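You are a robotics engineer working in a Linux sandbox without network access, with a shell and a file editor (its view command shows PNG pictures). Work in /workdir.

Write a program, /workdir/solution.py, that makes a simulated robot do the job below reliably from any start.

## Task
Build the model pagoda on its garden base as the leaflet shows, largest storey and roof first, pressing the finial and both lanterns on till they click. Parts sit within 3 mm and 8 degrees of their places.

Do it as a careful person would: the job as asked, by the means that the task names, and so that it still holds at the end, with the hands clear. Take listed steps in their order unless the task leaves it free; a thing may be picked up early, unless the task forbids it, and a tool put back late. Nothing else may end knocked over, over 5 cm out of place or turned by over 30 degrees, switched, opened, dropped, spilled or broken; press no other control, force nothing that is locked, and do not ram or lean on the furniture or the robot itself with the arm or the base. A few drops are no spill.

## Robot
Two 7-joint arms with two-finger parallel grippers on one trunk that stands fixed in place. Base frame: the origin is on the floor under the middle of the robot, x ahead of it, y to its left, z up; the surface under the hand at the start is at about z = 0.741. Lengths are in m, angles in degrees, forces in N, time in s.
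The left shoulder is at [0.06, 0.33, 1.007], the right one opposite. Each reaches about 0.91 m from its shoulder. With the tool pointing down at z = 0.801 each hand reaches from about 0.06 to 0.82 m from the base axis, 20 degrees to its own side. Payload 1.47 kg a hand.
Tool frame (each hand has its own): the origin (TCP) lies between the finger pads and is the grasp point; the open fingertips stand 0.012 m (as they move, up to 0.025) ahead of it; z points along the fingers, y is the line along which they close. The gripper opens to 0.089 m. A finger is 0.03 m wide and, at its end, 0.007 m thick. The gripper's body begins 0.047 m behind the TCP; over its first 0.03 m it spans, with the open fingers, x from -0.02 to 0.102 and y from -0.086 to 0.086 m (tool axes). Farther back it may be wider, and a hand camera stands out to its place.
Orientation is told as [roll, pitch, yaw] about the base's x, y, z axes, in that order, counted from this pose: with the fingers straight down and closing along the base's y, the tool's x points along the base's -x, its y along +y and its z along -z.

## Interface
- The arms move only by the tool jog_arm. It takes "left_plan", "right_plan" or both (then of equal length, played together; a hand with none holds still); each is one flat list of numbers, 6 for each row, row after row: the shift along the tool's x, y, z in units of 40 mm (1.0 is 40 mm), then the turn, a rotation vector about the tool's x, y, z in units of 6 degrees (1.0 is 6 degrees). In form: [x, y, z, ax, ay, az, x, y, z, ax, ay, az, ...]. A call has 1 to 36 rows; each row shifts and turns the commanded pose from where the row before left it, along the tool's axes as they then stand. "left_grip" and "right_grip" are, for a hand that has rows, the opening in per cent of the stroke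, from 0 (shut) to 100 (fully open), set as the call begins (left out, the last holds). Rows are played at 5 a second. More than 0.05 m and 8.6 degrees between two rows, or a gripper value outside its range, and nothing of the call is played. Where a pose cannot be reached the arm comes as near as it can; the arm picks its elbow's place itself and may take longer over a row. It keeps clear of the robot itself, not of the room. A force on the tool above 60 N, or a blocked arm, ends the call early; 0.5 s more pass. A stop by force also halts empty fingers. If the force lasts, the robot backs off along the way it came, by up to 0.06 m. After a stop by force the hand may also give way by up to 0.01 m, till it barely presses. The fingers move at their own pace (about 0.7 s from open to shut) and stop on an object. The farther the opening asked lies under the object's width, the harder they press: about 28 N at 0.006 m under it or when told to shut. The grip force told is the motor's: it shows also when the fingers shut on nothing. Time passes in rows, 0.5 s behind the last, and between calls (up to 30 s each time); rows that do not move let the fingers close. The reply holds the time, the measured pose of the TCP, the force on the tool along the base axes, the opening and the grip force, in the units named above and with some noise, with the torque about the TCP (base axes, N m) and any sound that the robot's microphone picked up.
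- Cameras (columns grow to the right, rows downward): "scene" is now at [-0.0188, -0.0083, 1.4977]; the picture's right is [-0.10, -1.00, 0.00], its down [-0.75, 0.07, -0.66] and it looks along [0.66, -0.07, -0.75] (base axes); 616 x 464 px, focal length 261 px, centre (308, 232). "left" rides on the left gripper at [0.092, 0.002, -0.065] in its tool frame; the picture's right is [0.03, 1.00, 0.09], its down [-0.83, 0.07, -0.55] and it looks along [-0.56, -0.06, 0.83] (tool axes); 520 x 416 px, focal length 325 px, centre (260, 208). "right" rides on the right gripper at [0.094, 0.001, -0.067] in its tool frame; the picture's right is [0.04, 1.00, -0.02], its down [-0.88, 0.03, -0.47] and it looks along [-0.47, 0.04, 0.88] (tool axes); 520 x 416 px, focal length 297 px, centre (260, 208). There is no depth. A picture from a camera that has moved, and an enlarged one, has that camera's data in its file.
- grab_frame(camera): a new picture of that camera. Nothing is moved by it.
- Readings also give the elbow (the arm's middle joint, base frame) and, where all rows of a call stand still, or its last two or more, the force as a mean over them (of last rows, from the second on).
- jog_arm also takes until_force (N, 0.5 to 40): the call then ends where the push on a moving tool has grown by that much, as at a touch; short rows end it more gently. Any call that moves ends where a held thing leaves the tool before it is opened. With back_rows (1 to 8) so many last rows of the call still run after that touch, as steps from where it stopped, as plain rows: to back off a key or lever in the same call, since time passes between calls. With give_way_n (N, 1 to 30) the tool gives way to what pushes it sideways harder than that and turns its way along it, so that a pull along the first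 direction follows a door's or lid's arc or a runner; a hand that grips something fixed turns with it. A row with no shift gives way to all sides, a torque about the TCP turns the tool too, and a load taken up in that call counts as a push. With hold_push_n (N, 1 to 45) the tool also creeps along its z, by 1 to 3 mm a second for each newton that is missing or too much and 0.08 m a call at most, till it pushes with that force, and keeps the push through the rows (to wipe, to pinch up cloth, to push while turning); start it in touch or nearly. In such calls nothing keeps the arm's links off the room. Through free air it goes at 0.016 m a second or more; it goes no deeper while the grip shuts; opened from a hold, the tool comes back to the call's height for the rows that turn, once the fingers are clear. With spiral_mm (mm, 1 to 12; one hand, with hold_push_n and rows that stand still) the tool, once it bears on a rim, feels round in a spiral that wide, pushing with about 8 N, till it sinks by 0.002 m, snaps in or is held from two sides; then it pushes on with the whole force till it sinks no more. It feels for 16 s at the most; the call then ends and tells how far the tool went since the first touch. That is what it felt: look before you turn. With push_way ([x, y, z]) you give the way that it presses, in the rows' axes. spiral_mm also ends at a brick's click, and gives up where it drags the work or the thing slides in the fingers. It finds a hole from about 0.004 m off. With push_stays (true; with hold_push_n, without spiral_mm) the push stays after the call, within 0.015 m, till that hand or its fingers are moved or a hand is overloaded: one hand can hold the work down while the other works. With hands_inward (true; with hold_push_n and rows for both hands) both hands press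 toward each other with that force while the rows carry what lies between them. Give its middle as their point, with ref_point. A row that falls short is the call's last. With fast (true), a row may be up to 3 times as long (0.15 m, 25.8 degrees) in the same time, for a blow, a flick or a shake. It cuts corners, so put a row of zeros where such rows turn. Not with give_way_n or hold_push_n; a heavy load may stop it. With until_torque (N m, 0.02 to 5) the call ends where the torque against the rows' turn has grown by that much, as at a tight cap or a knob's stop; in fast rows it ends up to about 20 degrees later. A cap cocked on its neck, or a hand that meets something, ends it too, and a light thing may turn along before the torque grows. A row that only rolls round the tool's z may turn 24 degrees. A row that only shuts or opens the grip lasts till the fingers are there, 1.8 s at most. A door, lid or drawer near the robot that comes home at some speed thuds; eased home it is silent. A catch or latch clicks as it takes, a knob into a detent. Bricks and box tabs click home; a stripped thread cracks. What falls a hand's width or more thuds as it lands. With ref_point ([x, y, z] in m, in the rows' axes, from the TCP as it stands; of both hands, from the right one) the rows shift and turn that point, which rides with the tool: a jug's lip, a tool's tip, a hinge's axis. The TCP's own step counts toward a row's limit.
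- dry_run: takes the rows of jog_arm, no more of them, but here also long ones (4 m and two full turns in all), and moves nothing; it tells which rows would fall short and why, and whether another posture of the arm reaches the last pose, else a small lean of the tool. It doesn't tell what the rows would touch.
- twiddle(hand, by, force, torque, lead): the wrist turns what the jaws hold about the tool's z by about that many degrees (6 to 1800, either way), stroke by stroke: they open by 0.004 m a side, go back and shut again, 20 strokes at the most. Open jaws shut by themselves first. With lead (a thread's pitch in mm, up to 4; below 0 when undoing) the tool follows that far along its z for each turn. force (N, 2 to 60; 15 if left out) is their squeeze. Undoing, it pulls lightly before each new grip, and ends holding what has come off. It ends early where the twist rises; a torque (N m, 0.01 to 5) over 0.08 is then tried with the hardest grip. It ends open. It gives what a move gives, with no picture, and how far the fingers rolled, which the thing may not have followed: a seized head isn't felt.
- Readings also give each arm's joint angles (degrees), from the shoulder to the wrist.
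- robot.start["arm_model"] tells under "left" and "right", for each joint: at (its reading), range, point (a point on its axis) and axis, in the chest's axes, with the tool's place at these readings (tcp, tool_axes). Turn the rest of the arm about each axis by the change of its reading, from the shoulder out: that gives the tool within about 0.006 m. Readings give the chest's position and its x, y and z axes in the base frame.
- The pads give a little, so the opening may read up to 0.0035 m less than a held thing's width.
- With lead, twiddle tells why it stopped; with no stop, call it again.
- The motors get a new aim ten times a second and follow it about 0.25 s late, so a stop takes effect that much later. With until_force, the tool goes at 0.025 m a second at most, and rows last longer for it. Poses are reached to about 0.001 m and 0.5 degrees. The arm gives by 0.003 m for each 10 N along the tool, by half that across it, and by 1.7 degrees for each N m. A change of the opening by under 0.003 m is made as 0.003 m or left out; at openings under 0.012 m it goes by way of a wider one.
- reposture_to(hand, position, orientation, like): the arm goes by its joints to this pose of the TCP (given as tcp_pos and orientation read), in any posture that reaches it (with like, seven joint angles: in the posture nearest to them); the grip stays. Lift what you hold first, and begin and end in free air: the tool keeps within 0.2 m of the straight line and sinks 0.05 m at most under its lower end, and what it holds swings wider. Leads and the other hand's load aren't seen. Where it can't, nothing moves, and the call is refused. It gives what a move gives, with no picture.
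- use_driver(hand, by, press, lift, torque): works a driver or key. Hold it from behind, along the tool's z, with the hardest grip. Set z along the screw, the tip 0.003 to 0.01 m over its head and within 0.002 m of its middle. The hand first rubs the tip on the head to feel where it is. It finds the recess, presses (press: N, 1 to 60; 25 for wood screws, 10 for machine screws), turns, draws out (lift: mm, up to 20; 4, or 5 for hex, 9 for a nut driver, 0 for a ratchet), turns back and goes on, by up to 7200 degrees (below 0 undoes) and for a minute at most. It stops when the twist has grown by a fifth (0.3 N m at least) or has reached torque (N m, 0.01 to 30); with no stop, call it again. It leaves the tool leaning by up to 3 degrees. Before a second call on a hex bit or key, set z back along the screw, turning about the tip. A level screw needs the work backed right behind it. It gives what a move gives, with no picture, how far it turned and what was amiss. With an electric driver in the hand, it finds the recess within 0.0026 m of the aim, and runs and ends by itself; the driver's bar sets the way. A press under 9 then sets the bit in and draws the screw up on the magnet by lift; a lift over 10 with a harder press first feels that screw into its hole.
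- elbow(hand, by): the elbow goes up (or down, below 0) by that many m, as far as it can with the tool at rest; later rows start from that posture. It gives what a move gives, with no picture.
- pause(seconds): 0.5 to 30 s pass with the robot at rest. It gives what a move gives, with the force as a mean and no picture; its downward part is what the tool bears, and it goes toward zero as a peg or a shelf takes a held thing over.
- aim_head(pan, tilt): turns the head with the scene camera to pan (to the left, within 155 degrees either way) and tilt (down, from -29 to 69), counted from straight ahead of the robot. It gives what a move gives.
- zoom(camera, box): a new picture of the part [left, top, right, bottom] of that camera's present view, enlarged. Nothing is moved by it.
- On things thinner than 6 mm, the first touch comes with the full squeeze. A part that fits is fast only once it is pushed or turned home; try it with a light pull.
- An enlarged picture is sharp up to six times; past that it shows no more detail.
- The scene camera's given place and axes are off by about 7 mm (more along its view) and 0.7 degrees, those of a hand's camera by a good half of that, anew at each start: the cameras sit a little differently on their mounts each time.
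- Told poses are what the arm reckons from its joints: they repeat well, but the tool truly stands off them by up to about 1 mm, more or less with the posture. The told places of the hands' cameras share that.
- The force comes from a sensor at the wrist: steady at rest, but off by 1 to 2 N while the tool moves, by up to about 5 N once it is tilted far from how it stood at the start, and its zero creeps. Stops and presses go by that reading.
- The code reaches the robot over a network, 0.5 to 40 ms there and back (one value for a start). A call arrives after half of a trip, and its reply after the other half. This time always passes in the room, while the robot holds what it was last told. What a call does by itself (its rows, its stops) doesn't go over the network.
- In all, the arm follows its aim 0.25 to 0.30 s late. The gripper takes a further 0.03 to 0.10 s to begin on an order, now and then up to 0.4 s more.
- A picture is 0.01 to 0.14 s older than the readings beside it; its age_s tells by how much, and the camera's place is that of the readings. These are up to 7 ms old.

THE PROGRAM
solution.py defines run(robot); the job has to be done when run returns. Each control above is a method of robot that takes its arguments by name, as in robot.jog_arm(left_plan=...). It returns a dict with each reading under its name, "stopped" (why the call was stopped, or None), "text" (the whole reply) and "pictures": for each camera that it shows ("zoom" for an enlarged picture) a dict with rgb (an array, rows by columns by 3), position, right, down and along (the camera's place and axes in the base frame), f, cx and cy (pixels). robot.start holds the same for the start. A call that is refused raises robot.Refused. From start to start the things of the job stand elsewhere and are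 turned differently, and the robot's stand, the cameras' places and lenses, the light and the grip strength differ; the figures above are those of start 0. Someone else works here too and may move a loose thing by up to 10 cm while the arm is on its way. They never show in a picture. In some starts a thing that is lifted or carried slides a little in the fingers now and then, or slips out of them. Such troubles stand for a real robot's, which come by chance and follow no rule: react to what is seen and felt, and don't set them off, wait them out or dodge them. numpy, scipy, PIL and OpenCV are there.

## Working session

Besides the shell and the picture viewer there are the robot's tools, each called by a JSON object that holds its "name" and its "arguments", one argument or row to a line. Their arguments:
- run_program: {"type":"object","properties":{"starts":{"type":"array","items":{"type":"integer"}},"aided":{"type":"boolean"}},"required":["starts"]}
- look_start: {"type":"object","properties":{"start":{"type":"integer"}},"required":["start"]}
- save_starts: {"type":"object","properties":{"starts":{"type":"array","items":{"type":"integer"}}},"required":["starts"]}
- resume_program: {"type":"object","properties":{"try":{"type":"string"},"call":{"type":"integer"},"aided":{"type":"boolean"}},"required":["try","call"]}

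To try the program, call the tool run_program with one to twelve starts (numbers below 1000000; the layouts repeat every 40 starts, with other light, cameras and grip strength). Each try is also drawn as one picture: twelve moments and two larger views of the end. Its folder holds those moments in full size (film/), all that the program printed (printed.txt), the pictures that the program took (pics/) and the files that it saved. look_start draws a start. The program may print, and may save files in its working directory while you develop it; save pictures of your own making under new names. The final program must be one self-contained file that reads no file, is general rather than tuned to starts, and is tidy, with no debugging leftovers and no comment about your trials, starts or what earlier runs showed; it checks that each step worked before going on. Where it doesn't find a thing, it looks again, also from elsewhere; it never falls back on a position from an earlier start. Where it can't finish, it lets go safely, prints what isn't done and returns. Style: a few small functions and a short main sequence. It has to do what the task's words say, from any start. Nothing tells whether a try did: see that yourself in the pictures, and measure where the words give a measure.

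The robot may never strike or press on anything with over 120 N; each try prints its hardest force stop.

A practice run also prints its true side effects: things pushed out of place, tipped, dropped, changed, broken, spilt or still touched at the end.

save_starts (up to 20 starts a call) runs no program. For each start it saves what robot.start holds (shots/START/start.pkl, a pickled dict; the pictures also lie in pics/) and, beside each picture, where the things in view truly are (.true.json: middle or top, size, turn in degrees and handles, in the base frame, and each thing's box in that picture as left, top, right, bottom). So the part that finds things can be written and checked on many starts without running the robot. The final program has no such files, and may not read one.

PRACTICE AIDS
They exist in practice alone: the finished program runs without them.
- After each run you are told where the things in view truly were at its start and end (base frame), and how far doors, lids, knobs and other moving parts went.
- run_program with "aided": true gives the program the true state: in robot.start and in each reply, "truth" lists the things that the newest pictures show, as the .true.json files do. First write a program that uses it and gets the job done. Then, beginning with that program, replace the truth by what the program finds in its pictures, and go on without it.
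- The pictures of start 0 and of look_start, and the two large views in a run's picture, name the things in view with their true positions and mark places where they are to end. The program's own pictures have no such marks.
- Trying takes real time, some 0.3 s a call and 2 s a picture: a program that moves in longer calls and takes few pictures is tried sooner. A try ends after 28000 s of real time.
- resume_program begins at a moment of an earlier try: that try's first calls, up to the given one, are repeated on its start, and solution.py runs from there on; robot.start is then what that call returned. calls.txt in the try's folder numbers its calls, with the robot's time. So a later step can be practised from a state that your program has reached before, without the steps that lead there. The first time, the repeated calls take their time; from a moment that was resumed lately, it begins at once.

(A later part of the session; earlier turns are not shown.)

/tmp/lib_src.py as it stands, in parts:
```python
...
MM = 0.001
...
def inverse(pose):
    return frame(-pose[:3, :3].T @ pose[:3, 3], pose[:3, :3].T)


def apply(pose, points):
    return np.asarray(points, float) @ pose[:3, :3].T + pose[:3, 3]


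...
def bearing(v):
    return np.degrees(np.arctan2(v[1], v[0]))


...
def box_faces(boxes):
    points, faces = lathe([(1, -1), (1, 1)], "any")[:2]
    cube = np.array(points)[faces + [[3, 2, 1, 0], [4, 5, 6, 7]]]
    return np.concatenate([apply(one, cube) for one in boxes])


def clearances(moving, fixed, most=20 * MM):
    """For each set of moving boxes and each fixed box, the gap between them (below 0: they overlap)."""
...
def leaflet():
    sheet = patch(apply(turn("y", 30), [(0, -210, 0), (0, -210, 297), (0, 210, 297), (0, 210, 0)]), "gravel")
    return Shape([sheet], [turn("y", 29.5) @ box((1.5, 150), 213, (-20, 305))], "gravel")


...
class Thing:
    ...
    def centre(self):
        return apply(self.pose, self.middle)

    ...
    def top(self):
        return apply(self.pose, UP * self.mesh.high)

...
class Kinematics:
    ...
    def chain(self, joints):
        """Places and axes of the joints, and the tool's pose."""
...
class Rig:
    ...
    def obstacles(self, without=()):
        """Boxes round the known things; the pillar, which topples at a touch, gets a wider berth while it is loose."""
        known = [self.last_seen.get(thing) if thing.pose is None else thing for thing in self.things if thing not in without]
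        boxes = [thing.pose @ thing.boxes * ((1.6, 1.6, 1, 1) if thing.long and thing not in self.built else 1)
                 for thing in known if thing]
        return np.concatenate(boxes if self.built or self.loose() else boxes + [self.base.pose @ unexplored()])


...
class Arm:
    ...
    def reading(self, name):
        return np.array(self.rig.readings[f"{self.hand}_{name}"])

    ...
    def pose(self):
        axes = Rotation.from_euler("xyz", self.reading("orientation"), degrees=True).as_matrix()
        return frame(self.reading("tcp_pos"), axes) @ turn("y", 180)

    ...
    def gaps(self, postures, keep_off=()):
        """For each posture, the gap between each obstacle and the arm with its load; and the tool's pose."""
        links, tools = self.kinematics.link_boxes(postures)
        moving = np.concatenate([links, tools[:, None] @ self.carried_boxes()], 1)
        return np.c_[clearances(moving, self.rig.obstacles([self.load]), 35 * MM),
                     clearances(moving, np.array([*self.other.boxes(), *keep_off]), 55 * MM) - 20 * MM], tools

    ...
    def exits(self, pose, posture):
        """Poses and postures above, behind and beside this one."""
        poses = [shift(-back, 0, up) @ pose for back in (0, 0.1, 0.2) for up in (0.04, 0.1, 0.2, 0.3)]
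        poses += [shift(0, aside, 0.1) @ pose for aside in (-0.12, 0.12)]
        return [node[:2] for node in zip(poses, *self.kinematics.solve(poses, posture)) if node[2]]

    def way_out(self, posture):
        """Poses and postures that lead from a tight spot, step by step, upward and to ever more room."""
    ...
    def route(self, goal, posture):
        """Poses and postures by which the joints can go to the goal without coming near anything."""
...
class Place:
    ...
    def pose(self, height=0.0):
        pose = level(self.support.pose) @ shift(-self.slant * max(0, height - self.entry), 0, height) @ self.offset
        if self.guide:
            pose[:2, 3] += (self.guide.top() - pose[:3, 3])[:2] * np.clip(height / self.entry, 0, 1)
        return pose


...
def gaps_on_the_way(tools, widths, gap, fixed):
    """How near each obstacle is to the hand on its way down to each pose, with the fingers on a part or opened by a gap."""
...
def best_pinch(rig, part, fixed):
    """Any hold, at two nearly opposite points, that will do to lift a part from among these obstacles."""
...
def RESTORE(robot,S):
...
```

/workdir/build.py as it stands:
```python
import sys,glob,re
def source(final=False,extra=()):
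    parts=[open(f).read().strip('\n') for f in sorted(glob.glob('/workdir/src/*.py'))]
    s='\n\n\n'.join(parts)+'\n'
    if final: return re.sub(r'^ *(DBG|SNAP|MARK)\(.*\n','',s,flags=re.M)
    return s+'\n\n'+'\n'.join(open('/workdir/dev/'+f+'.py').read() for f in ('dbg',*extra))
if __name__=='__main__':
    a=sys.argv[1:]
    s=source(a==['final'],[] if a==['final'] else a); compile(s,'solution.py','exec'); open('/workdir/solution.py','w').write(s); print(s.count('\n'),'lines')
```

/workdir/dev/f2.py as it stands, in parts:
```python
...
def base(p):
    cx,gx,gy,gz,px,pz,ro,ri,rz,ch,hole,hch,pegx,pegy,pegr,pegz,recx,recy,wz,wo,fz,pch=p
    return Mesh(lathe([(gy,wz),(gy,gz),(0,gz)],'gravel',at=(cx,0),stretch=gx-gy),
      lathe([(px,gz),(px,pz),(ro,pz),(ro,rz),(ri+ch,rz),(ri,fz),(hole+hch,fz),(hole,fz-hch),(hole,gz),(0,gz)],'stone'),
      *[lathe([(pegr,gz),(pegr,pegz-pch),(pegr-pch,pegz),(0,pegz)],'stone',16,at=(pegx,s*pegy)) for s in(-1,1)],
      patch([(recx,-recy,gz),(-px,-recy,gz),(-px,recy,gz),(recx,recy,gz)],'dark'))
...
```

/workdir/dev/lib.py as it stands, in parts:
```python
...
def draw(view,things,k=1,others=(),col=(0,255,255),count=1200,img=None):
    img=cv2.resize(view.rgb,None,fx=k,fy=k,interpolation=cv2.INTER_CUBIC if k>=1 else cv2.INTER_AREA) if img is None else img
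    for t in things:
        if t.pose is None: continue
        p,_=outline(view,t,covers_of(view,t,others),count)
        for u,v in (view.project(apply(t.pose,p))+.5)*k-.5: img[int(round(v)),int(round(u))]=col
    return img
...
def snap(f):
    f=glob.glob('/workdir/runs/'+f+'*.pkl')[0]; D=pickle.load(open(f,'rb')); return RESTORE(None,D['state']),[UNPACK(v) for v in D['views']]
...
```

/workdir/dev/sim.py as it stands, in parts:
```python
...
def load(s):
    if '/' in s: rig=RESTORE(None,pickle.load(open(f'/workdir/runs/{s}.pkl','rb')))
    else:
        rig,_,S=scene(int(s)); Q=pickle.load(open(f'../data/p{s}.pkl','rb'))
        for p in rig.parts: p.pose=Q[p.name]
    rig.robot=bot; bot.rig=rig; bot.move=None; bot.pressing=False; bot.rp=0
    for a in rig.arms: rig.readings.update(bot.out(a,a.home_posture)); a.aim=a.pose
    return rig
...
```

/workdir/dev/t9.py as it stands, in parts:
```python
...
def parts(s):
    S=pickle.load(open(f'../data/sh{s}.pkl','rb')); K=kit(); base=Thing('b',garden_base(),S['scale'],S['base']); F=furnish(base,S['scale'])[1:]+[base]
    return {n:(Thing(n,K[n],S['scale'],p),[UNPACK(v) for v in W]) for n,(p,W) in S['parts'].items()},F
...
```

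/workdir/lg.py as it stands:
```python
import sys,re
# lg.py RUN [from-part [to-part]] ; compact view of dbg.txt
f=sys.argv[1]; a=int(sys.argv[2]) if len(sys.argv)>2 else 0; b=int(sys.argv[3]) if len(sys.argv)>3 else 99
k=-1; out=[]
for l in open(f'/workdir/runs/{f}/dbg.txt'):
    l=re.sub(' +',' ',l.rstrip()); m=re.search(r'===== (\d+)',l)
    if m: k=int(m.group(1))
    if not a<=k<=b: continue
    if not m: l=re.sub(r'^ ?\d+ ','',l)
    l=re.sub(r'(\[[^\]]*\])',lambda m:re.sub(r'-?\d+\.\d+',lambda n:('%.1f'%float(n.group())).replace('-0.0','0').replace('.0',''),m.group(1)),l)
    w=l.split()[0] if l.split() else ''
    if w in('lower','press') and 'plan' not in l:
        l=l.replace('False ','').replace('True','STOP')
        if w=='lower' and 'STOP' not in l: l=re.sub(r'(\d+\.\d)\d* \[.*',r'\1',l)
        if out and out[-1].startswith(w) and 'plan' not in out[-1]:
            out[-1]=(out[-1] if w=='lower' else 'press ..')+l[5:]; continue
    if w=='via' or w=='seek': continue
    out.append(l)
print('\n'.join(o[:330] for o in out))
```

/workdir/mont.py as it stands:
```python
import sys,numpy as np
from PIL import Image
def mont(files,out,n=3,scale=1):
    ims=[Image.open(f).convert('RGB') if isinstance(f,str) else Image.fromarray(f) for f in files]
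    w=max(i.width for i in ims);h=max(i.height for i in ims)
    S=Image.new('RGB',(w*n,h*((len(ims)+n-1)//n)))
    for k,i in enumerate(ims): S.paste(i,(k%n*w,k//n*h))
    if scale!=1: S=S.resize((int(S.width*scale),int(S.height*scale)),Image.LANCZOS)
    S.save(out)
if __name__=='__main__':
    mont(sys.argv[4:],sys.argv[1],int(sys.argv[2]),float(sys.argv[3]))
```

```bash
cd /workdir && cat runs/*/dbg.txt | grep -a '!!' | sed 's/.*\]//; s/[0-9.]\+/N/g' | cut -c1-170 | sort | uniq -c | sort -rn | head; cat runs/04*/dbg.txt | grep -a refused | sed 's/.*was refused//; s/[0-9.]\+/N/g' | cut -c1-200| sort | uniq -c | sort -rn | head -4; cd dev; cat > t46.py <<'E'
from lib import *
rig=RESTORE(None,pickle.load(open('/workdir/runs/046_start46/state_end.pkl','rb')))
arm=rig.arms[0]
for a in rig.arms: print(a.pose[:3,3], a.reading('joint angles'), a.width, (a.kinematics.chain([a.reading('joint angles')])[2][0]-a.pose)[:3,3]*1000)
names=[t.name for t in rig.things for _ in range(len(t.boxes)) if (t.pose is not None or t in rig.last_seen)]
g,tools=arm.gaps([arm.reading('joint angles')])
nm=lambda k:names[k] if k<len(names) else 'other%d'%(k-len(names))
print([(nm(k), round(g[0,k]*1000,1)) for k in np.argsort(g[0])[:6]])
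seed=arm.reading('joint angles')
for p,qq in arm.exits(arm.pose,seed)+[(arm.home,arm.home_posture)]+arm.way_out(seed)[:12]:
    gg=arm.gaps(np.linspace(seed,qq,20))[0]
    k=gg.min(0).argmin()
    print(np.round((p-arm.pose)[:3,3],2),round(gg.min()*1000,1),nm(k), np.round(gg[:,k]*1000)[::2])
E
python3 t46.py
```

```text
    253  None
     27  stopped in row N (right hand): the held thing left the tool; the commanded pose is now the measured one
     21  stopped in row N (left hand): the held thing left the tool; the commanded pose is now the measured one
     12  stopped (right hand): the held thing left the tool; the commanded pose is now the measured one
      6  stopped in row N (right hand): the arm was blocked (hand on something outside); the commanded pose is now the measured one
      6  stopped (left hand): the held thing left the tool; the commanded pose is now the measured one
      5  stopped in row N (right hand): the arm was blocked; the commanded pose is now the measured one
      3  stopped in row N (left hand): the arm was blocked; the commanded pose is now the measured one
      1  stopped in row N (left hand): the force on the tool passed its limit at N N (the readings are from after the stop); the commanded pose is now the measured one
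      1  stopped in row N (left hand): the force on the tool changed by as much as was asked; the commanded pose now lies on the row's line, as far along as the tool got
     11 : it found no way there; nothing moved
[ 0.508 -0.097  0.845] [ 55.6  58.1  10.5 105.2  54.3 -76.7 -19.4] 0.0652 [-0.639 -0.138 -0.183]
[ 0.36  -0.399  1.107] [-12.4 -32.4  -0.5 123.4  -0.2  88.8 -12.4] 0.0604 [ 0.101 -0.239  0.223]
[('roof 2', np.float64(32.3)), ('roof 1', np.float64(34.6)), ('desk', np.float64(35.0)), ('desk', np.float64(35.0)), ('desk', np.float64(35.0)), ('desk', np.float64(35.0))]
[0.   0.   0.04] 32.3 roof 2 [32. 33. 33. 34. 35. 35. 35. 35. 35. 35.]
[0.  0.  0.1] 32.3 roof 2 [32. 33. 35. 35. 35. 35. 35. 35. 35. 35.]
[0.  0.  0.2] 32.3 roof 2 [32. 33. 35. 35. 35. 35. 35. 35. 35. 35.]
[0.  0.  0.3] 31.4 roof 2 [32. 31. 35. 35. 35. 35. 35. 35. 35. 35.]
[-0.1   0.    0.04] 32.3 roof 2 [32. 35. 35. 35. 35. 35. 35. 35. 35. 35.]
[-0.1  0.   0.1] 32.3 roof 2 [32. 35. 35. 35. 35. 35. 35. 35. 35. 35.]
[-0.1  0.   0.2] 32.3 roof 2 [32. 35. 35. 35. 35. 35. 35. 35. 35. 35.]
[-0.1  0.   0.3] 30.6 other0 [35. 35. 35. 35. 35. 35. 32. 31. 35. 35.]
[-0.2  0.   0.2] 30.3 other0 [35. 35. 35. 35. 35. 35. 34. 31. 30. 32.]
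[-0.2  0.   0.3] 10.2 other0 [35. 35. 35. 35. 34. 18. 12. 10. 12. 18.]
[ 0.   -0.12  0.1 ] 29.7 roof 2 [32. 31. 30. 30. 30. 35. 35. 35. 35. 35.]
[0.   0.12 0.1 ] 32.3 roof 2 [32. 34. 35. 35. 35. 35. 35. 35. 35. 35.]
[-0.15  0.5   0.26] 2.5 roof 2 [32. 12. 35. 35. 35. 35. 35. 35. 35. 35.]
[-0.   -0.01  0.02] 32.3 roof 2 [32. 33. 33. 33. 33. 34. 34. 34. 35. 35.]
[ 0.   -0.01  0.03] 30.3 roof 2 [32. 32. 31. 31. 30. 30. 30. 30. 31. 31.]
[-0.01 -0.01  0.05] 32.3 roof 2 [32. 33. 34. 35. 35. 35. 35. 35. 35. 35.]
[-0.01 -0.01  0.07] 32.3 roof 2 [32. 33. 34. 35. 35. 35. 35. 35. 35. 35.]
[-0.01 -0.01  0.09] 32.3 roof 2 [32. 33. 34. 35. 35. 35. 35. 35. 35. 35.]
[-0.01 -0.01  0.11] 32.3 roof 2 [32. 34. 35. 35. 35. 35. 35. 35. 35. 35.]
[-0.01 -0.01  0.12] 32.3 roof 2 [32. 33. 34. 35. 35. 35. 35. 35. 35. 35.]
[-0.01 -0.02  0.14] 32.0 roof 2 [32. 32. 33. 35. 35. 35. 35. 35. 35. 35.]
[-0.02 -0.02  0.16] 32.3 roof 2 [32. 33. 35. 35. 35. 35. 35. 35. 35. 35.]
[-0.02 -0.02  0.18] 32.0 roof 2 [32. 32. 34. 35. 35. 35. 35. 35. 35. 35.]
[-0.02 -0.02  0.2 ] 31.2 roof 2 [32. 31. 33. 35. 35. 35. 35. 35. 35. 35.]
[-0.02 -0.02  0.22] 30.4 roof 2 [32. 30. 32. 35. 35. 35. 35. 35. 35. 35.]
```

```bash
cd /workdir/dev; cat >> t46.py <<'E'
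print('to home')
for p,qq in arm.exits(arm.pose,seed):
    gg=arm.gaps(np.linspace(qq,arm.home_posture,40))[0]
    k=gg.min(0).argmin()
    print(np.round((p-arm.pose)[:3,3],2),round(gg.min()*1000,1),nm(k), np.round(gg[:,k]*1000)[::4])
print(arm.route(arm.home,arm.home_posture))
E
python3 t46.py 2>&1 | sed -n '/to home/,$p'; tail -8 ../runs/046_start46/calls.txt; tail -3 ../runs/046_start46/moves.txt
```

```text
to home
[0.   0.   0.04] 30.2 roof 2 [35. 35. 35. 35. 35. 35. 35. 35. 35. 35.]
[0.  0.  0.1] 35.0 desk [35. 35. 35. 35. 35. 35. 35. 35. 35. 35.]
[0.  0.  0.2] 35.0 desk [35. 35. 35. 35. 35. 35. 35. 35. 35. 35.]
[0.  0.  0.3] 35.0 desk [35. 35. 35. 35. 35. 35. 35. 35. 35. 35.]
[-0.1   0.    0.04] 35.0 desk [35. 35. 35. 35. 35. 35. 35. 35. 35. 35.]
[-0.1  0.   0.1] 35.0 desk [35. 35. 35. 35. 35. 35. 35. 35. 35. 35.]
[-0.1  0.   0.2] 35.0 desk [35. 35. 35. 35. 35. 35. 35. 35. 35. 35.]
[-0.1  0.   0.3] 35.0 desk [35. 35. 35. 35. 35. 35. 35. 35. 35. 35.]
[-0.2  0.   0.2] 33.3 other0 [33. 35. 35. 35. 35. 35. 35. 35. 35. 35.]
[-0.2  0.   0.3] 17.1 other1 [19. 31. 35. 35. 35. 35. 35. 35. 35. 35.]
[ 0.   -0.12  0.1 ] 30.2 other0 [30. 35. 35. 35. 35. 35. 35. 35. 35. 35.]
[0.   0.12 0.1 ] 35.0 desk [35. 35. 35. 35. 35. 35. 35. 35. 35. 35.]
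[(array([[ 0.171, -0.165,  0.971,  0.508],
       [-0.028, -0.986, -0.163, -0.097],
       [ 0.985,  0.   , -0.174,  0.945],
       [ 0.   ,  0.   ,  0.   ,  1.   ]]), array([ 55.613,  42.506,  11.443, 110.811,  59.761, -71.427, -27.799])), (array([[ 1.   ,  0.   ,  0.   ,  0.36 ],
       [ 0.   , -1.   , -0.   ,  0.4  ],
       [ 0.   ,  0.   , -1.   ,  1.107],
       [ 0.   ,  0.   ,  0.   ,  1.   ]]), array([-13.146, -32.222,  -0.008, 123.319,  -0.003,  88.903, -13.143]))]
503 666.4 s jog_arm
504 666.4 s grab_frame
505 666.4 s zoom
506 666.5 s grab_frame
507 666.5 s zoom
508 677.9 s reposture_to
509 677.9 s grab_frame
510 680.7 s aim_head
488 left [[47.9, 30.3, 7.4, 138.0, 46.9, -74.3, -11.5], [51.6, 45.2, 9.4, 120.5, 50.6, -75.8, -15.9], [53.1, 45.3, 7.9, 120.3, 51.3, -75.4, -15.3], [-0.1, 0.2, 0.4]] 
489 left [[53.1, 45.3, 7.9, 120.3, 51.3, -75.4, -15.3], [54.9, 58.2, 11.2, 105.1, 53.9, -77.1, -19.7], [55.6, 58.2, 10.5, 105.0, 54.3, -76.7, -19.4], [0.4, 0.2, 0.9]] 
508 right [[22.4, 25.9, -1.6, 95.0, 1.2, 59.0, 24.4], [-13.1, -32.2, -0.0, 123.3, -0.0, 88.9, -13.1], [-12.4, -32.4, -0.5, 123.4, -0.2, 88.8, -12.4], [-0.5, -0.1, 0.0]] 
```

```bash
cd /workdir/dev; python3 ../lg.py 046_start54 | sed -n '/===== 1/,$p' | sed -n 24,36p | cut -c1-150; cat > t4.py <<'E'
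from lib import *
rig,V=snap('046_start54/s001')
ims=[draw(V[3],rig.parts+[rig.holder],0.8,rig.things,count=200)]
f=sorted(glob.glob('/workdir/runs/046_start54/*inspect_rightlantern.pkl'))[2]
rig,V=snap('046_start54/'+f.split('/')[-1][:4])
for t in rig.things:
    if t.pose is not None and t.centre()[1]<-.2: print(t.name, np.round(t.centre()*1000))
print(rig.base.pose[:3,3],bearing(rig.base.pose[:3,0]))
# plan of obstacles
W=np.full((666,700,3),255,np.uint8); px=lambda p:np.int32(np.c_[(-p[:,1]-0.15)*1000,(1.05-p[:,0])*1000])
for b in rig.obstacles():
    P=box_faces(b[None]).reshape(-1,3); h=(P[:,2].max()-rig.mat.pose[2,3])*1000
    if h>1:
        c=cv2.convexHull(px(P)); cv2.polylines(W,[c],True,(255,0,0) if h>100 else (0,0,255),1)
ims.append(W)
cv2.imwrite('../pics/m.png',np.hstack([ims[0][:666],W])[...,::-1])
E
python3 t4.py
```

```text
plan right lantern inf [inf inf] [0.4 0.4]
trial inf room -0.586 38.322
trial 3.257 room 0.775 38.308
trial 2.735 room 3.163 [-36.8 81]
rescue [inf inf 2.7]
nudge right lantern 2.735 <743.3 -483.6 780.0 y-159.7 t134.4> [4.4 80.9 0]
hover 0.409 <758.2 -474.7 757.9 y90.7 t87.2> <738.7 -474.4 815.7 y-159.8 t134.3>
down [0.1 -0.1 0.1 2.1 -0.1 3.1]
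nudged [1.7 72.2 -1.6] [1.6 1.1 0.3]
inspect right lantern 0.432 <762.5 -410.1 758.1 y80.7 t87.1>
plan right lantern inf [inf inf] [0.4 0.4]
trial inf room -0.713 37.989
trial 3.234 room 0.465 37.545
holder [ 692. -494.  771.]
right lantern [ 758. -457.  759.]
storey 1 [ 570. -293.  775.]
storey 2 [ 567. -215.  773.]
storey 3 [ 556. -455.  773.]
storey 4 [ 563. -375.  773.]
storey 5 [ 637. -247.  773.]
pillar [ 693. -494.  888.]
spire block [ 652. -295.  763.]
ringed spire [ 675. -214.  776.]
finial [ 719. -552.  756.]
leaflet [ 842. -345.  883.]
[ 0.677 -0.107  0.757] -3.092963511021546
```

View /workdir/pics/m.png

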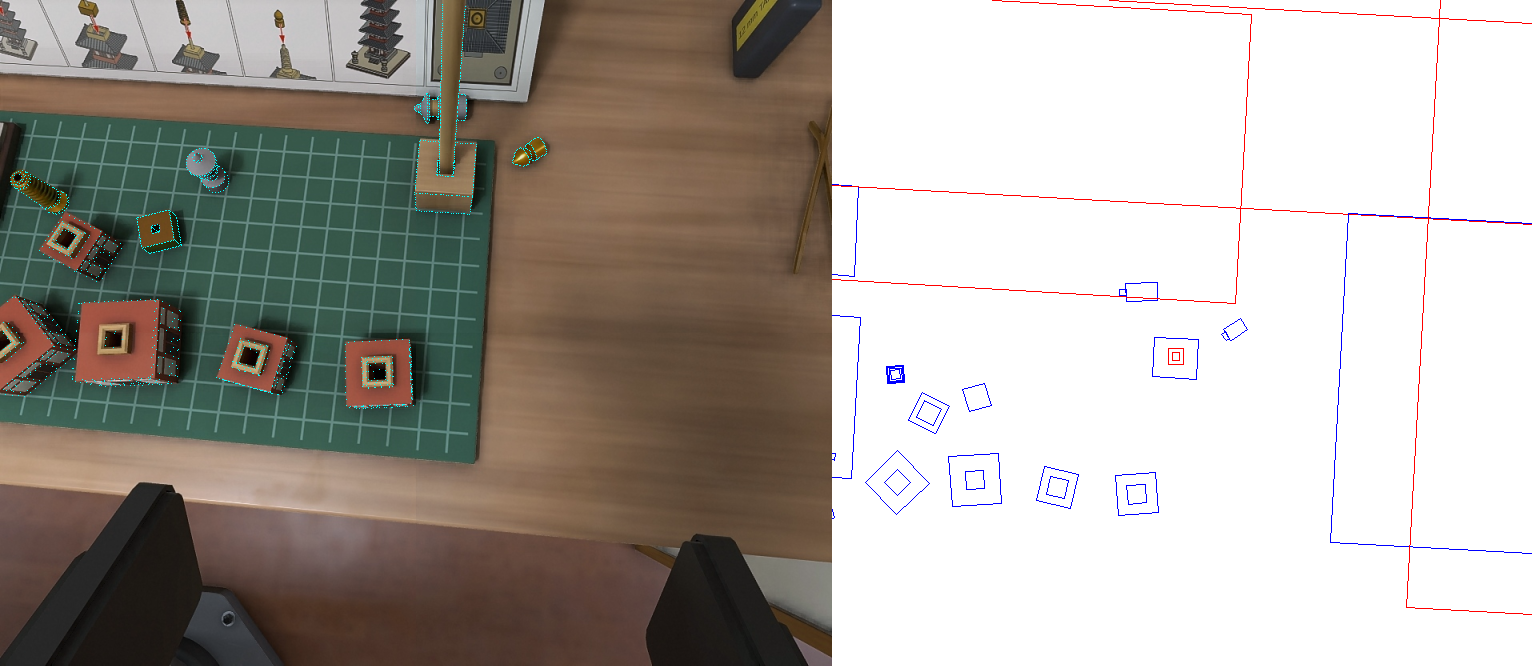

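```bash
cd /workdir/dev; python3 ../lg.py 036_start14 | sed -n '/===== 1/,/===== 2/p' | grep -v "watch\|hover\|down\|press" | cut -c1-150 | head -24; cat > t5.py <<'E'
from lib import *
from lib import _fmt
F=sorted(glob.glob('/workdir/runs/046_start54/*inspect_rightlantern.pkl'))
for f in (F[0],F[3],F[4]):
    rig,V=snap('046_start54/'+f.split('/')[-1][:4]); part=rig.parts[1]
    names=[t.name for t in rig.things for _ in range(len(t.boxes)) if (t.pose is not None or t in rig.last_seen) and t is not part]
    fixed=rig.obstacles([part])
    M=inverse(rig.mat.pose)
    print('lantern',apply(M,part.pose[:3,3])*1000,apply(M,part.top())*1000,'leaflet',apply(M,rig.leaflet.pose[:3,3])*1000,bearing((M@rig.leaflet.pose)[:3,0]), 'gap',clearances((part.pose@part.boxes)[None],fixed)[0][-1]*1000)
    m=best_pinch(rig,part,fixed); T=part.pose@m.tool
    g=gaps_on_the_way(T[None],m.width,2*MM,fixed)[0]
    print(m.cost,(M@T)[:3,2],[(names[k],round(g[k]*1000,1)) for k in np.argsort(g)[:3]])
ims=[draw(v,[part,rig.leaflet,rig.mat],1.3,rig.things,count=500) for v in V]
mont(ims,'../pics/m.png',2,1)
E
python3 t5.py
```

```text
 491 ===== 1 right lantern call 182 t 245.400
inspect right lantern 0.552 <748.0 -505.7 757.6 y130.8 t70.4>
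plan right lantern inf [inf inf] [0.4 0.4]
trial 2.683 room 0.952 20.122
trial inf room 0.257 33.652
trial 1.705 room 4.000 [-40.3 27]
trial 4.332 room 4.000 [-28.8 27]
rescue [2.8 inf 1.7]
nudge right lantern 1.705 <739.4 -536.1 785.3 y-60.2 t153.6> [-5.7 26.4 0]
tight route 0.750
nudged [-5.2 25.8 0.7] [0.4 -1 1.5]
inspect right lantern 0.556 <746.2 -497.9 757.4 y129.2 t70.4>
plan right lantern inf [inf inf] [0.4 0.4]
trial 4.059 room 0.302 20.223
trial 3.783 room 0.349 20.231
trial 1.857 room 3.264 [-40.4 27]
trial 4.126 room 3.793 [-26 18]
rescue [4.2 inf 1.9]
nudge right lantern 1.857 <739.6 -527.2 785.5 y-61.0 t148.2> [-5.7 26.4 0]
tight route 0.500
nudged [-6 24.7 1.6] [-0.2 -2.2 4.1]
tight route 0.750
inspect right lantern 0.560 <746.0 -490.5 756.6 y120.4 t68.9>
plan right lantern inf [inf inf] [0.4 0.4]
lantern [ 139.488 -394.81     0.239] [ 134.384 -358.031    2.851] leaflet [ 143.531 -228.915   -2.998] -0.1914002585901207 gap -6.144165800515244
   4   trial inf room -1.298 37.972
inf [ 0.03  -0.299 -0.954] [('leaflet', np.float64(-1.3)), ('mat', np.float64(-1.1)), ('desk', np.float64(-0.8))]
lantern [ 142.211 -298.249    0.999] [ 146.261 -261.296    2.903] leaflet [ 143.531 -228.915   -2.998] -0.1914002585901207 gap -10.070663460124681
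   8   trial inf room -0.814 38.304
inf [ 0.841 -0.009 -0.541] [('leaflet', np.float64(-0.8)), ('desk', np.float64(-0.8)), ('mat', np.float64(8.1))]
lantern [ 142.185 -298.213    0.758] [ 146.271 -261.265    2.672] leaflet [ 143.531 -228.915   -2.998] -0.1914002585901207 gap -10.18785597584307
  12   trial inf room -0.598 38.139
inf [ 0.849 -0.011 -0.528] [('desk', np.float64(-0.6)), ('leaflet', np.float64(-0.6)), ('mat', np.float64(8.1))]
```

View /workdir/pics/m.png

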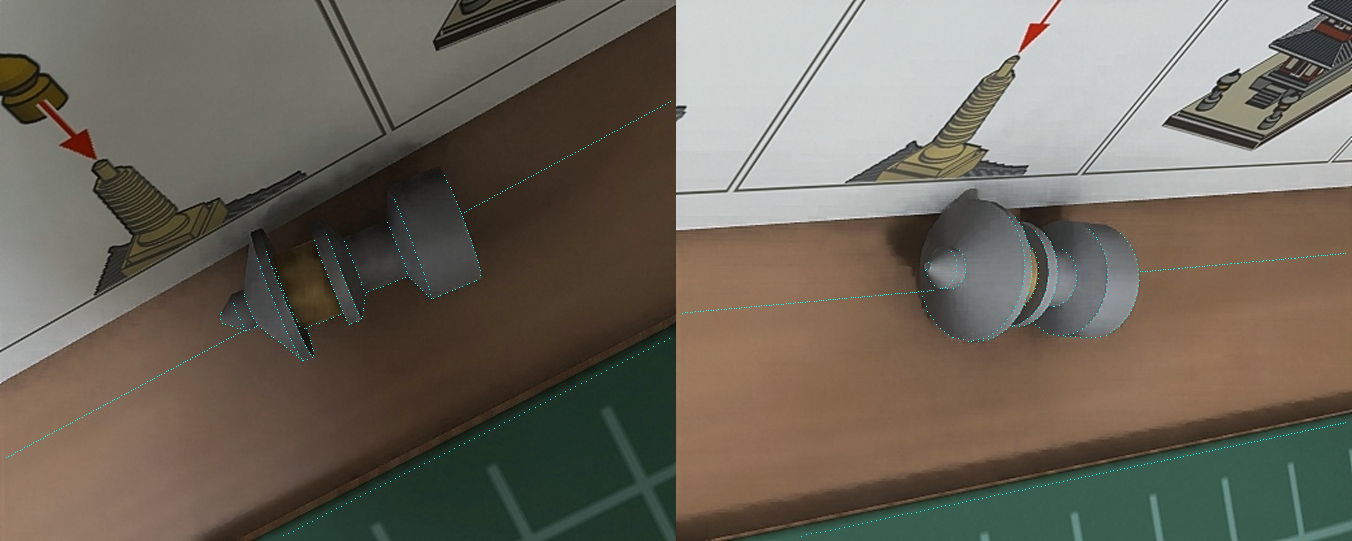

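```bash
cd /workdir && ls && wc -l src/*.py && cat src/e_robot.py
```

```text
bak
build.py
data
dev
ed.py
lg.py
mk.py
mont.py
pics
runs
shots
sm.sh
solution.py
src
start0
tab.py
tab2.py
   163 src/a_geometry.py
   177 src/b_shapes.py
   187 src/c_vision.py
    99 src/c_vmatch.py
    97 src/d_kinematics.py
   283 src/e_robot.py
   155 src/f_setup.py
   217 src/g_survey.py
   109 src/h_look.py
   219 src/i_plan.py
   136 src/i_rescue.py
   342 src/j_act.py
   133 src/k_main.py
  2317 total
# ---------------------------------------------------------------- the robot

def camera_pose(picture):
    axes = np.c_[picture["right"], picture["down"], picture["along"]]
    return frame(picture["position"], Rotation.from_matrix(axes).as_matrix())


class Rig:
    """The robot with its latest readings, and the things known to be round it."""

    def __init__(self, robot):
        self.robot, self.readings, self.moved, self.clicked = robot, dict(robot.start), 0.0, False
        self.desk = self.base = self.mat = self.holder = self.leaflet = None
        self.things, self.parts, self.built = [], [], []
        self.doubted, self.unfound, self.last_seen = [], [], {}
        self.arms = [Arm(self, hand) for hand in HANDS]
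        self.head = Camera(self, "scene")

    def call(self, control, **arguments):
        try:
            reply = getattr(self.robot, control)(**arguments)
        except self.robot.Refused as refusal:
            raise Trouble(f"{control} was refused: {refusal}") from None
        self.readings.update(reply)
        heard = str(reply.get("heard"))
        self.clicked = (self.clicked or "snap" in heard or "click" in heard) and "pop" not in heard
        if control == "reposture_to":
            self.moved = reply["t"]
        for arm in self.arms:
            if arm.load:
                arm.load.pose = arm.pose @ arm.hold
        return reply

    def loose(self):
        return [part for part in self.parts if part.pose is not None and part not in self.built]

    def standing(self):
        return [self.base, self.holder, *self.built, *self.loose()]

    def forget(self, part):
        """Drops a part's pose; the arms keep off that spot till the part is found again."""
        self.last_seen[part], part.pose = part.at(part.pose), None

    def obstacles(self, without=()):
        """Boxes round the known things; the pillar, which topples at a touch, gets a wider berth while it is loose."""
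        known = [self.last_seen.get(thing) if thing.pose is None else thing for thing in self.things if thing not in without]
        boxes = [thing.pose @ thing.boxes * ((1.6, 1.6, 1, 1) if thing.long and thing not in self.built else 1)
                 for thing in known if thing]
        return np.concatenate(boxes if self.built or self.loose() else boxes + [self.base.pose @ unexplored()])


class Camera:
    def __init__(self, rig, name):
        self.rig, self.name, self.correction = rig, name, np.eye(4)
        self.green, self.grey_by_green = np.array([60, 100, 85]), np.array([2.2, 1.42, 1.6])
        self.first = rig.readings["pictures"][name]
        self.size = np.array(np.shape(self.first["rgb"])[1::-1])

    def view(self, picture):
        covers = box_faces(np.concatenate([arm.boxes() for arm in self.rig.arms]))
        return View(np.asarray(picture["rgb"], np.uint8), camera_pose(picture) @ self.correction, picture["f"],
                    np.array([picture["cx"], picture["cy"]]) - 0.5, self.green * self.grey_by_green, covers)

    def enlarged(self, whole, corner, size):
        """An enlarged picture, with its colours brought into line with the whole view's."""
        left, top, right, bottom = (int(v) for v in np.round(np.r_[corner, corner + size]))
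        picture = self.rig.call("zoom", camera=self.name, box=[left, top, right, bottom])["pictures"]["zoom"]
        gain = (whole.rgb[top:bottom, left:right].mean((0, 1)) + 1) / (np.mean(picture["rgb"], (0, 1)) + 1)
        return {**picture, "rgb": np.minimum(picture["rgb"] * gain, 255)}

    def whole(self):
        if self.rig.readings["t"] < self.rig.moved + 0.4:
            self.rig.call("pause", seconds=0.5)
        picture = self.rig.call("grab_frame", camera=self.name)["pictures"][self.name]
        rgb = np.asarray(picture["rgb"])[::4, ::4]
        if greenish(rgb).mean() > 0.03:
            self.green = np.median(rgb[greenish(rgb)], 0) + 1
        return self.view(picture)

    def doubled(self):
        """The whole view, put together from four enlarged quarters."""
        whole, half = self.whole(), self.size / 2
        rows = [[self.enlarged(whole, half * (u, v), half) for u in (0, 1)] for v in (0, 1)]
        return self.view({**rows[0][0], "rgb": np.vstack([np.hstack([p["rgb"] for p in row]) for row in rows])})

    def close_up(self, whole, point, radius):
        """An enlarged view of what the present whole view shows within a radius of the point."""
        size = self.size * np.clip(2.2 * radius / whole.pixel_size(point) / self.size[1], 1 / 6, 1)
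        return self.view(self.enlarged(whole, np.clip(whole.project(point) - size / 2, 0, self.size - size), size))


class Arm:
    def __init__(self, rig, hand):
        self.rig, self.hand, self.camera = rig, hand, Camera(rig, hand)
        chest = frame(rig.readings["chest position"], np.array(rig.readings["chest axes"]).T)
        self.kinematics = Kinematics(rig.readings["arm_model"][hand], chest)
        self.side = np.sign(self.kinematics.points[0, 1])
        self.home = frame(self.kinematics.points[0] + (0.3, 0.07 * self.side, 0.1)) @ attitude(0)
        self.home_posture = self.kinematics.solve([self.home])[0][0]
        self.mount = inverse(self.pose) @ camera_pose(self.camera.first)
        self.aim, self.load, self.hold = self.pose, None, None

    def reading(self, name):
        return np.array(self.rig.readings[f"{self.hand}_{name}"])

    @property
    def pose(self):
        axes = Rotation.from_euler("xyz", self.reading("orientation"), degrees=True).as_matrix()
        return frame(self.reading("tcp_pos"), axes) @ turn("y", 180)

    @property
    def width(self):
        return float(self.reading("width"))

    @property
    def eye(self):
        return (self.pose @ self.mount)[:3, 3]

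    @property
    def other(self):
        return next(arm for arm in self.rig.arms if arm is not self)

    def outward(self, point):
        return bearing(point - self.kinematics.points[0])

    def carried_boxes(self):
        boxes = hand_boxes(self.width)
        return np.concatenate([boxes, self.hold @ self.load.boxes]) if self.load else boxes

    def boxes(self):
        links = self.kinematics.link_boxes([self.reading("joint angles")])[0][0]
        return np.concatenate([links, self.pose @ hand_boxes(self.width)])

    def gaps(self, postures, keep_off=()):
        """For each posture, the gap between each obstacle and the arm with its load; and the tool's pose."""
        links, tools = self.kinematics.link_boxes(postures)
        moving = np.concatenate([links, tools[:, None] @ self.carried_boxes()], 1)
        return np.c_[clearances(moving, self.rig.obstacles([self.load]), 35 * MM),
                     clearances(moving, np.array([*self.other.boxes(), *keep_off]), 55 * MM) - 20 * MM], tools

    def effort(self, poses, fixed):
        """How awkward it is to reach each pose, with the other arm at home; infinite if it cannot be done."""
        postures, reached = self.kinematics.solve(poses)
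        links, tools = self.kinematics.link_boxes(postures)
        parked = self.other.kinematics.link_boxes([self.other.home_posture])[0][0]
        reached &= (self.kinematics.room(postures).min(1) > 4) & (clearances(links, fixed).min(1) > 15 * MM)
        reached &= clearances(np.concatenate([links, tools[:, None] @ hand_boxes(0)[-4:]], 1),
                              np.concatenate([parked, self.other.home @ hand_boxes(OPEN)]), 0.05).min(1) > 0.04
        return np.where(reached, self.kinematics.strain(postures), np.inf)

    def exits(self, pose, posture):
        """Poses and postures above, behind and beside this one."""
        poses = [shift(-back, 0, up) @ pose for back in (0, 0.1, 0.2) for up in (0.04, 0.1, 0.2, 0.3)]
        poses += [shift(0, aside, 0.1) @ pose for aside in (-0.12, 0.12)]
        return [node[:2] for node in zip(poses, *self.kinematics.solve(poses, posture)) if node[2]]

    def way_out(self, posture):
        """Poses and postures that lead from a tight spot, step by step, upward and to ever more room."""
        nodes = []
        for _ in range(12):
            poses = [self.kinematics.chain([posture])[2][0] @ twist(step)
                     for step in unit(RANDOM.normal(size=(100, 6))) * np.repeat([22 * MM, 0.13], 3)]
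            postures, reached = self.kinematics.solve(poses, posture)
            gaps, tools = self.gaps(postures)
            cramped = np.log(np.exp(-gaps / (5 * MM)).sum(1)) - tools[:, 2, 3] / 0.04 + self.kinematics.strain(postures)
            k = np.where(reached, cramped, np.inf).argmin()
            nodes.append((tools[k], posture := postures[k]))
        return nodes + self.exits(*nodes[-1])

    def route(self, goal, posture):
        """Poses and postures by which the joints can go to the goal without coming near anything."""
        nodes = [(self.pose, self.reading("joint angles")), (goal, posture), (self.home, self.home_posture)]
        nodes += self.exits(*nodes[0]) + self.exits(*nodes[1])
        end_gaps, ends = self.gaps([nodes[0][1], posture])

        def length(a, b):
            return apart(nodes[a][0], nodes[b][0])[0] + 0.003 * np.abs(nodes[a][1] - nodes[b][1]).max()

        @functools.cache
        def leeway(a, b):
            """What share of the wished margin is kept between two nodes; near the ends less is wished."""
            gaps, tools = self.gaps(np.linspace(nodes[a][1], nodes[b][1], 2 + int(length(a, b) / 0.012)))
            away = np.linalg.norm(tools[:, None, :2, 3] - ends[:, :2, 3], axis=2)[..., None]
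            margin = min(12 * MM + 0.04 * length(a, b), 34 * MM)
            wished = np.minimum(margin, (end_gaps - 1.5 * MM + 0.15 * away).min(1))
            return (1 + (gaps - wished) / np.maximum(wished, 4 * MM)).min()

        for attempt, least in enumerate((1, 1, 0.75, 0.5)):
            if attempt == 1:
                nodes += [node for k in (0, 1) if end_gaps[k].min() < 30 * MM for node in self.way_out(nodes[k][1])]
            queue, left = [(0.0, 0.0, [0])], set(range(len(nodes)))
            while queue:
                _, cost, path = heapq.heappop(queue)
                if path[-1] in left and (len(path) == 1 or leeway(*path[-2:]) >= least):
                    if path[-1] == 1:
                        DBG('  tight route', least) if attempt else 0
                        return [nodes[k] for k in path[1:]]
                    left.remove(path[-1])
                    for k in left:
                        onward = cost + length(path[-1], k) + 0.05
                        heapq.heappush(queue, (onward + length(k, 1), onward, path + [k]))
        raise Trouble(f"the {self.hand} arm finds no free way")

    def travel(self, goal, detours=3):
        """Goes to a pose through free air; where the robot picks another posture on the way, the rest is planned anew."""
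        postures, reached = self.kinematics.solve([goal])
        if not reached[0]:
            raise Trouble(f"the {self.hand} arm cannot reach there")
        if np.any(np.greater(apart(self.pose, goal), (2 * MM, 1))):
            for pose, posture in self.route(goal, postures[0]):
                self.reposture(pose, posture)
                if detours and np.abs(posture - self.reading("joint angles")).max() > 17:
                    return self.travel(goal, detours - 1)

    def retire(self):
        self.travel(self.home)

    def reposture(self, pose, posture):
        """Goes by the joints, in stages short enough to leave the robot no other posture or path to choose."""
        now = self.reading("joint angles")
        postures = np.linspace(now, posture, 3 + int(np.abs(posture - now).max() / 2.5))
        path = self.kinematics.chain(postures)[2]
        way = path[:, :3, 3] - path[0, :3, 3]
        swing, sag = np.linalg.norm(np.cross(way, unit(way[-1])), axis=1).max(), min(0, way[-1, 2]) - way[:, 2].min()
        if swing > 0.16 or sag > 0.03 or np.abs(posture - now).max() > (100 if posture[5] > -20 and posture[1] > -55 else 19):
            self.reposture(path[len(path) // 2], postures[len(path) // 2])
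            return self.reposture(pose, posture)
        angles = Rotation.from_matrix((pose @ turn("y", 180.001))[:3, :3]).as_euler("xyz", degrees=True)
        try:
            stopped = self.rig.call("reposture_to", hand=self.hand, position=pose[:3, 3].tolist(),
                                    orientation=angles.tolist(), like=posture.tolist())["stopped"]
            self.note_aim(pose, stopped)
        except Trouble:
            DBG('refused', self.hand, pose, now, posture, __import__('sys').exc_info()[1])
            stopped = self.follow([*path[1:-1], pose, pose])
        DBG('OTHER POSTURE', now, posture, self.reading("joint angles")) if np.abs(posture - self.reading("joint angles")).max() > 17 else 0
        if np.any(np.greater(apart(self.pose, pose), (5 * MM, 2))):
            raise Trouble(f"the {self.hand} arm did not get where it should: {stopped}")

    def note_aim(self, goal, stopped):
        """Keeps track of the commanded pose, from which the next rows count."""
        self.aim = self.pose if stopped or apart(goal, self.pose)[0] > 2 * MM else goal

    def follow(self, poses, **options):
        """Leads the tool through these poses, one a row; tells why it was stopped, if it was."""
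        for k in range(0, len(poses), 36):
            stretch = poses[k:k + 36]
            rows = np.array([untwist(inverse(a) @ b) for a, b in zip([self.aim] + stretch, stretch)])
            options[f"{self.hand}_plan"] = (rows / np.repeat([40 * MM, np.radians(6)], 3)).ravel().tolist()
            stopped = self.rig.call("jog_arm", **options)["stopped"]
            self.note_aim(stretch[-1], stopped)
            if stopped:
                return stopped
        return None

    def slide(self, goal, step=20 * MM, rest=0, **options):
        """Goes straight to a pose in rows of this length, then rests for some rows."""
        distance, degrees = apart(self.aim, goal)
        count = int(np.ceil(max(distance / step, degrees / 4, 1)))
        return self.follow([blend(self.aim, goal, min(1, (k + 1) / count)) for k in range(count + rest)], **options)

    def grip(self, width):
        self.slide(self.aim, rest=1, **{f"{self.hand}_grip": float(np.clip(width / OPEN * 100, 0, 100))})

    def looking_at(self, point, tool, distance, below=0.0):
        """The pose with these tool axes from which the camera sees the point so far below its picture's middle."""
        return frame(point - apply(tool @ self.mount @ turn("x", -below), UP * distance)) @ tool

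    def faces(self, point):
        """Whether the point lies near and in front of the hand's camera."""
        seen = apply(inverse(self.pose @ self.mount), point)
        return bool(0 < seen[2] < 0.45 and np.abs(seen[:2]).max() < 0.75 * seen[2])

    def within_reach(self, poses, keep_off=()):
        """Those of the poses that the arm can take up with room to spare."""
        postures, reached = self.kinematics.solve(poses)
        easy = np.flatnonzero(reached & (self.kinematics.strain(postures) < 0.7))
        return [poses[k] for k in easy[self.gaps(postures, keep_off)[0][easy].min(1) >= 25 * MM]]

    def headroom(self, pose):
        """The narrowest gap on the joints' straight way to a pose."""
        way = np.linspace(self.reading("joint angles"), self.kinematics.solve([pose])[0][0], 8)
        return self.gaps(way[2:])[0].min()
```

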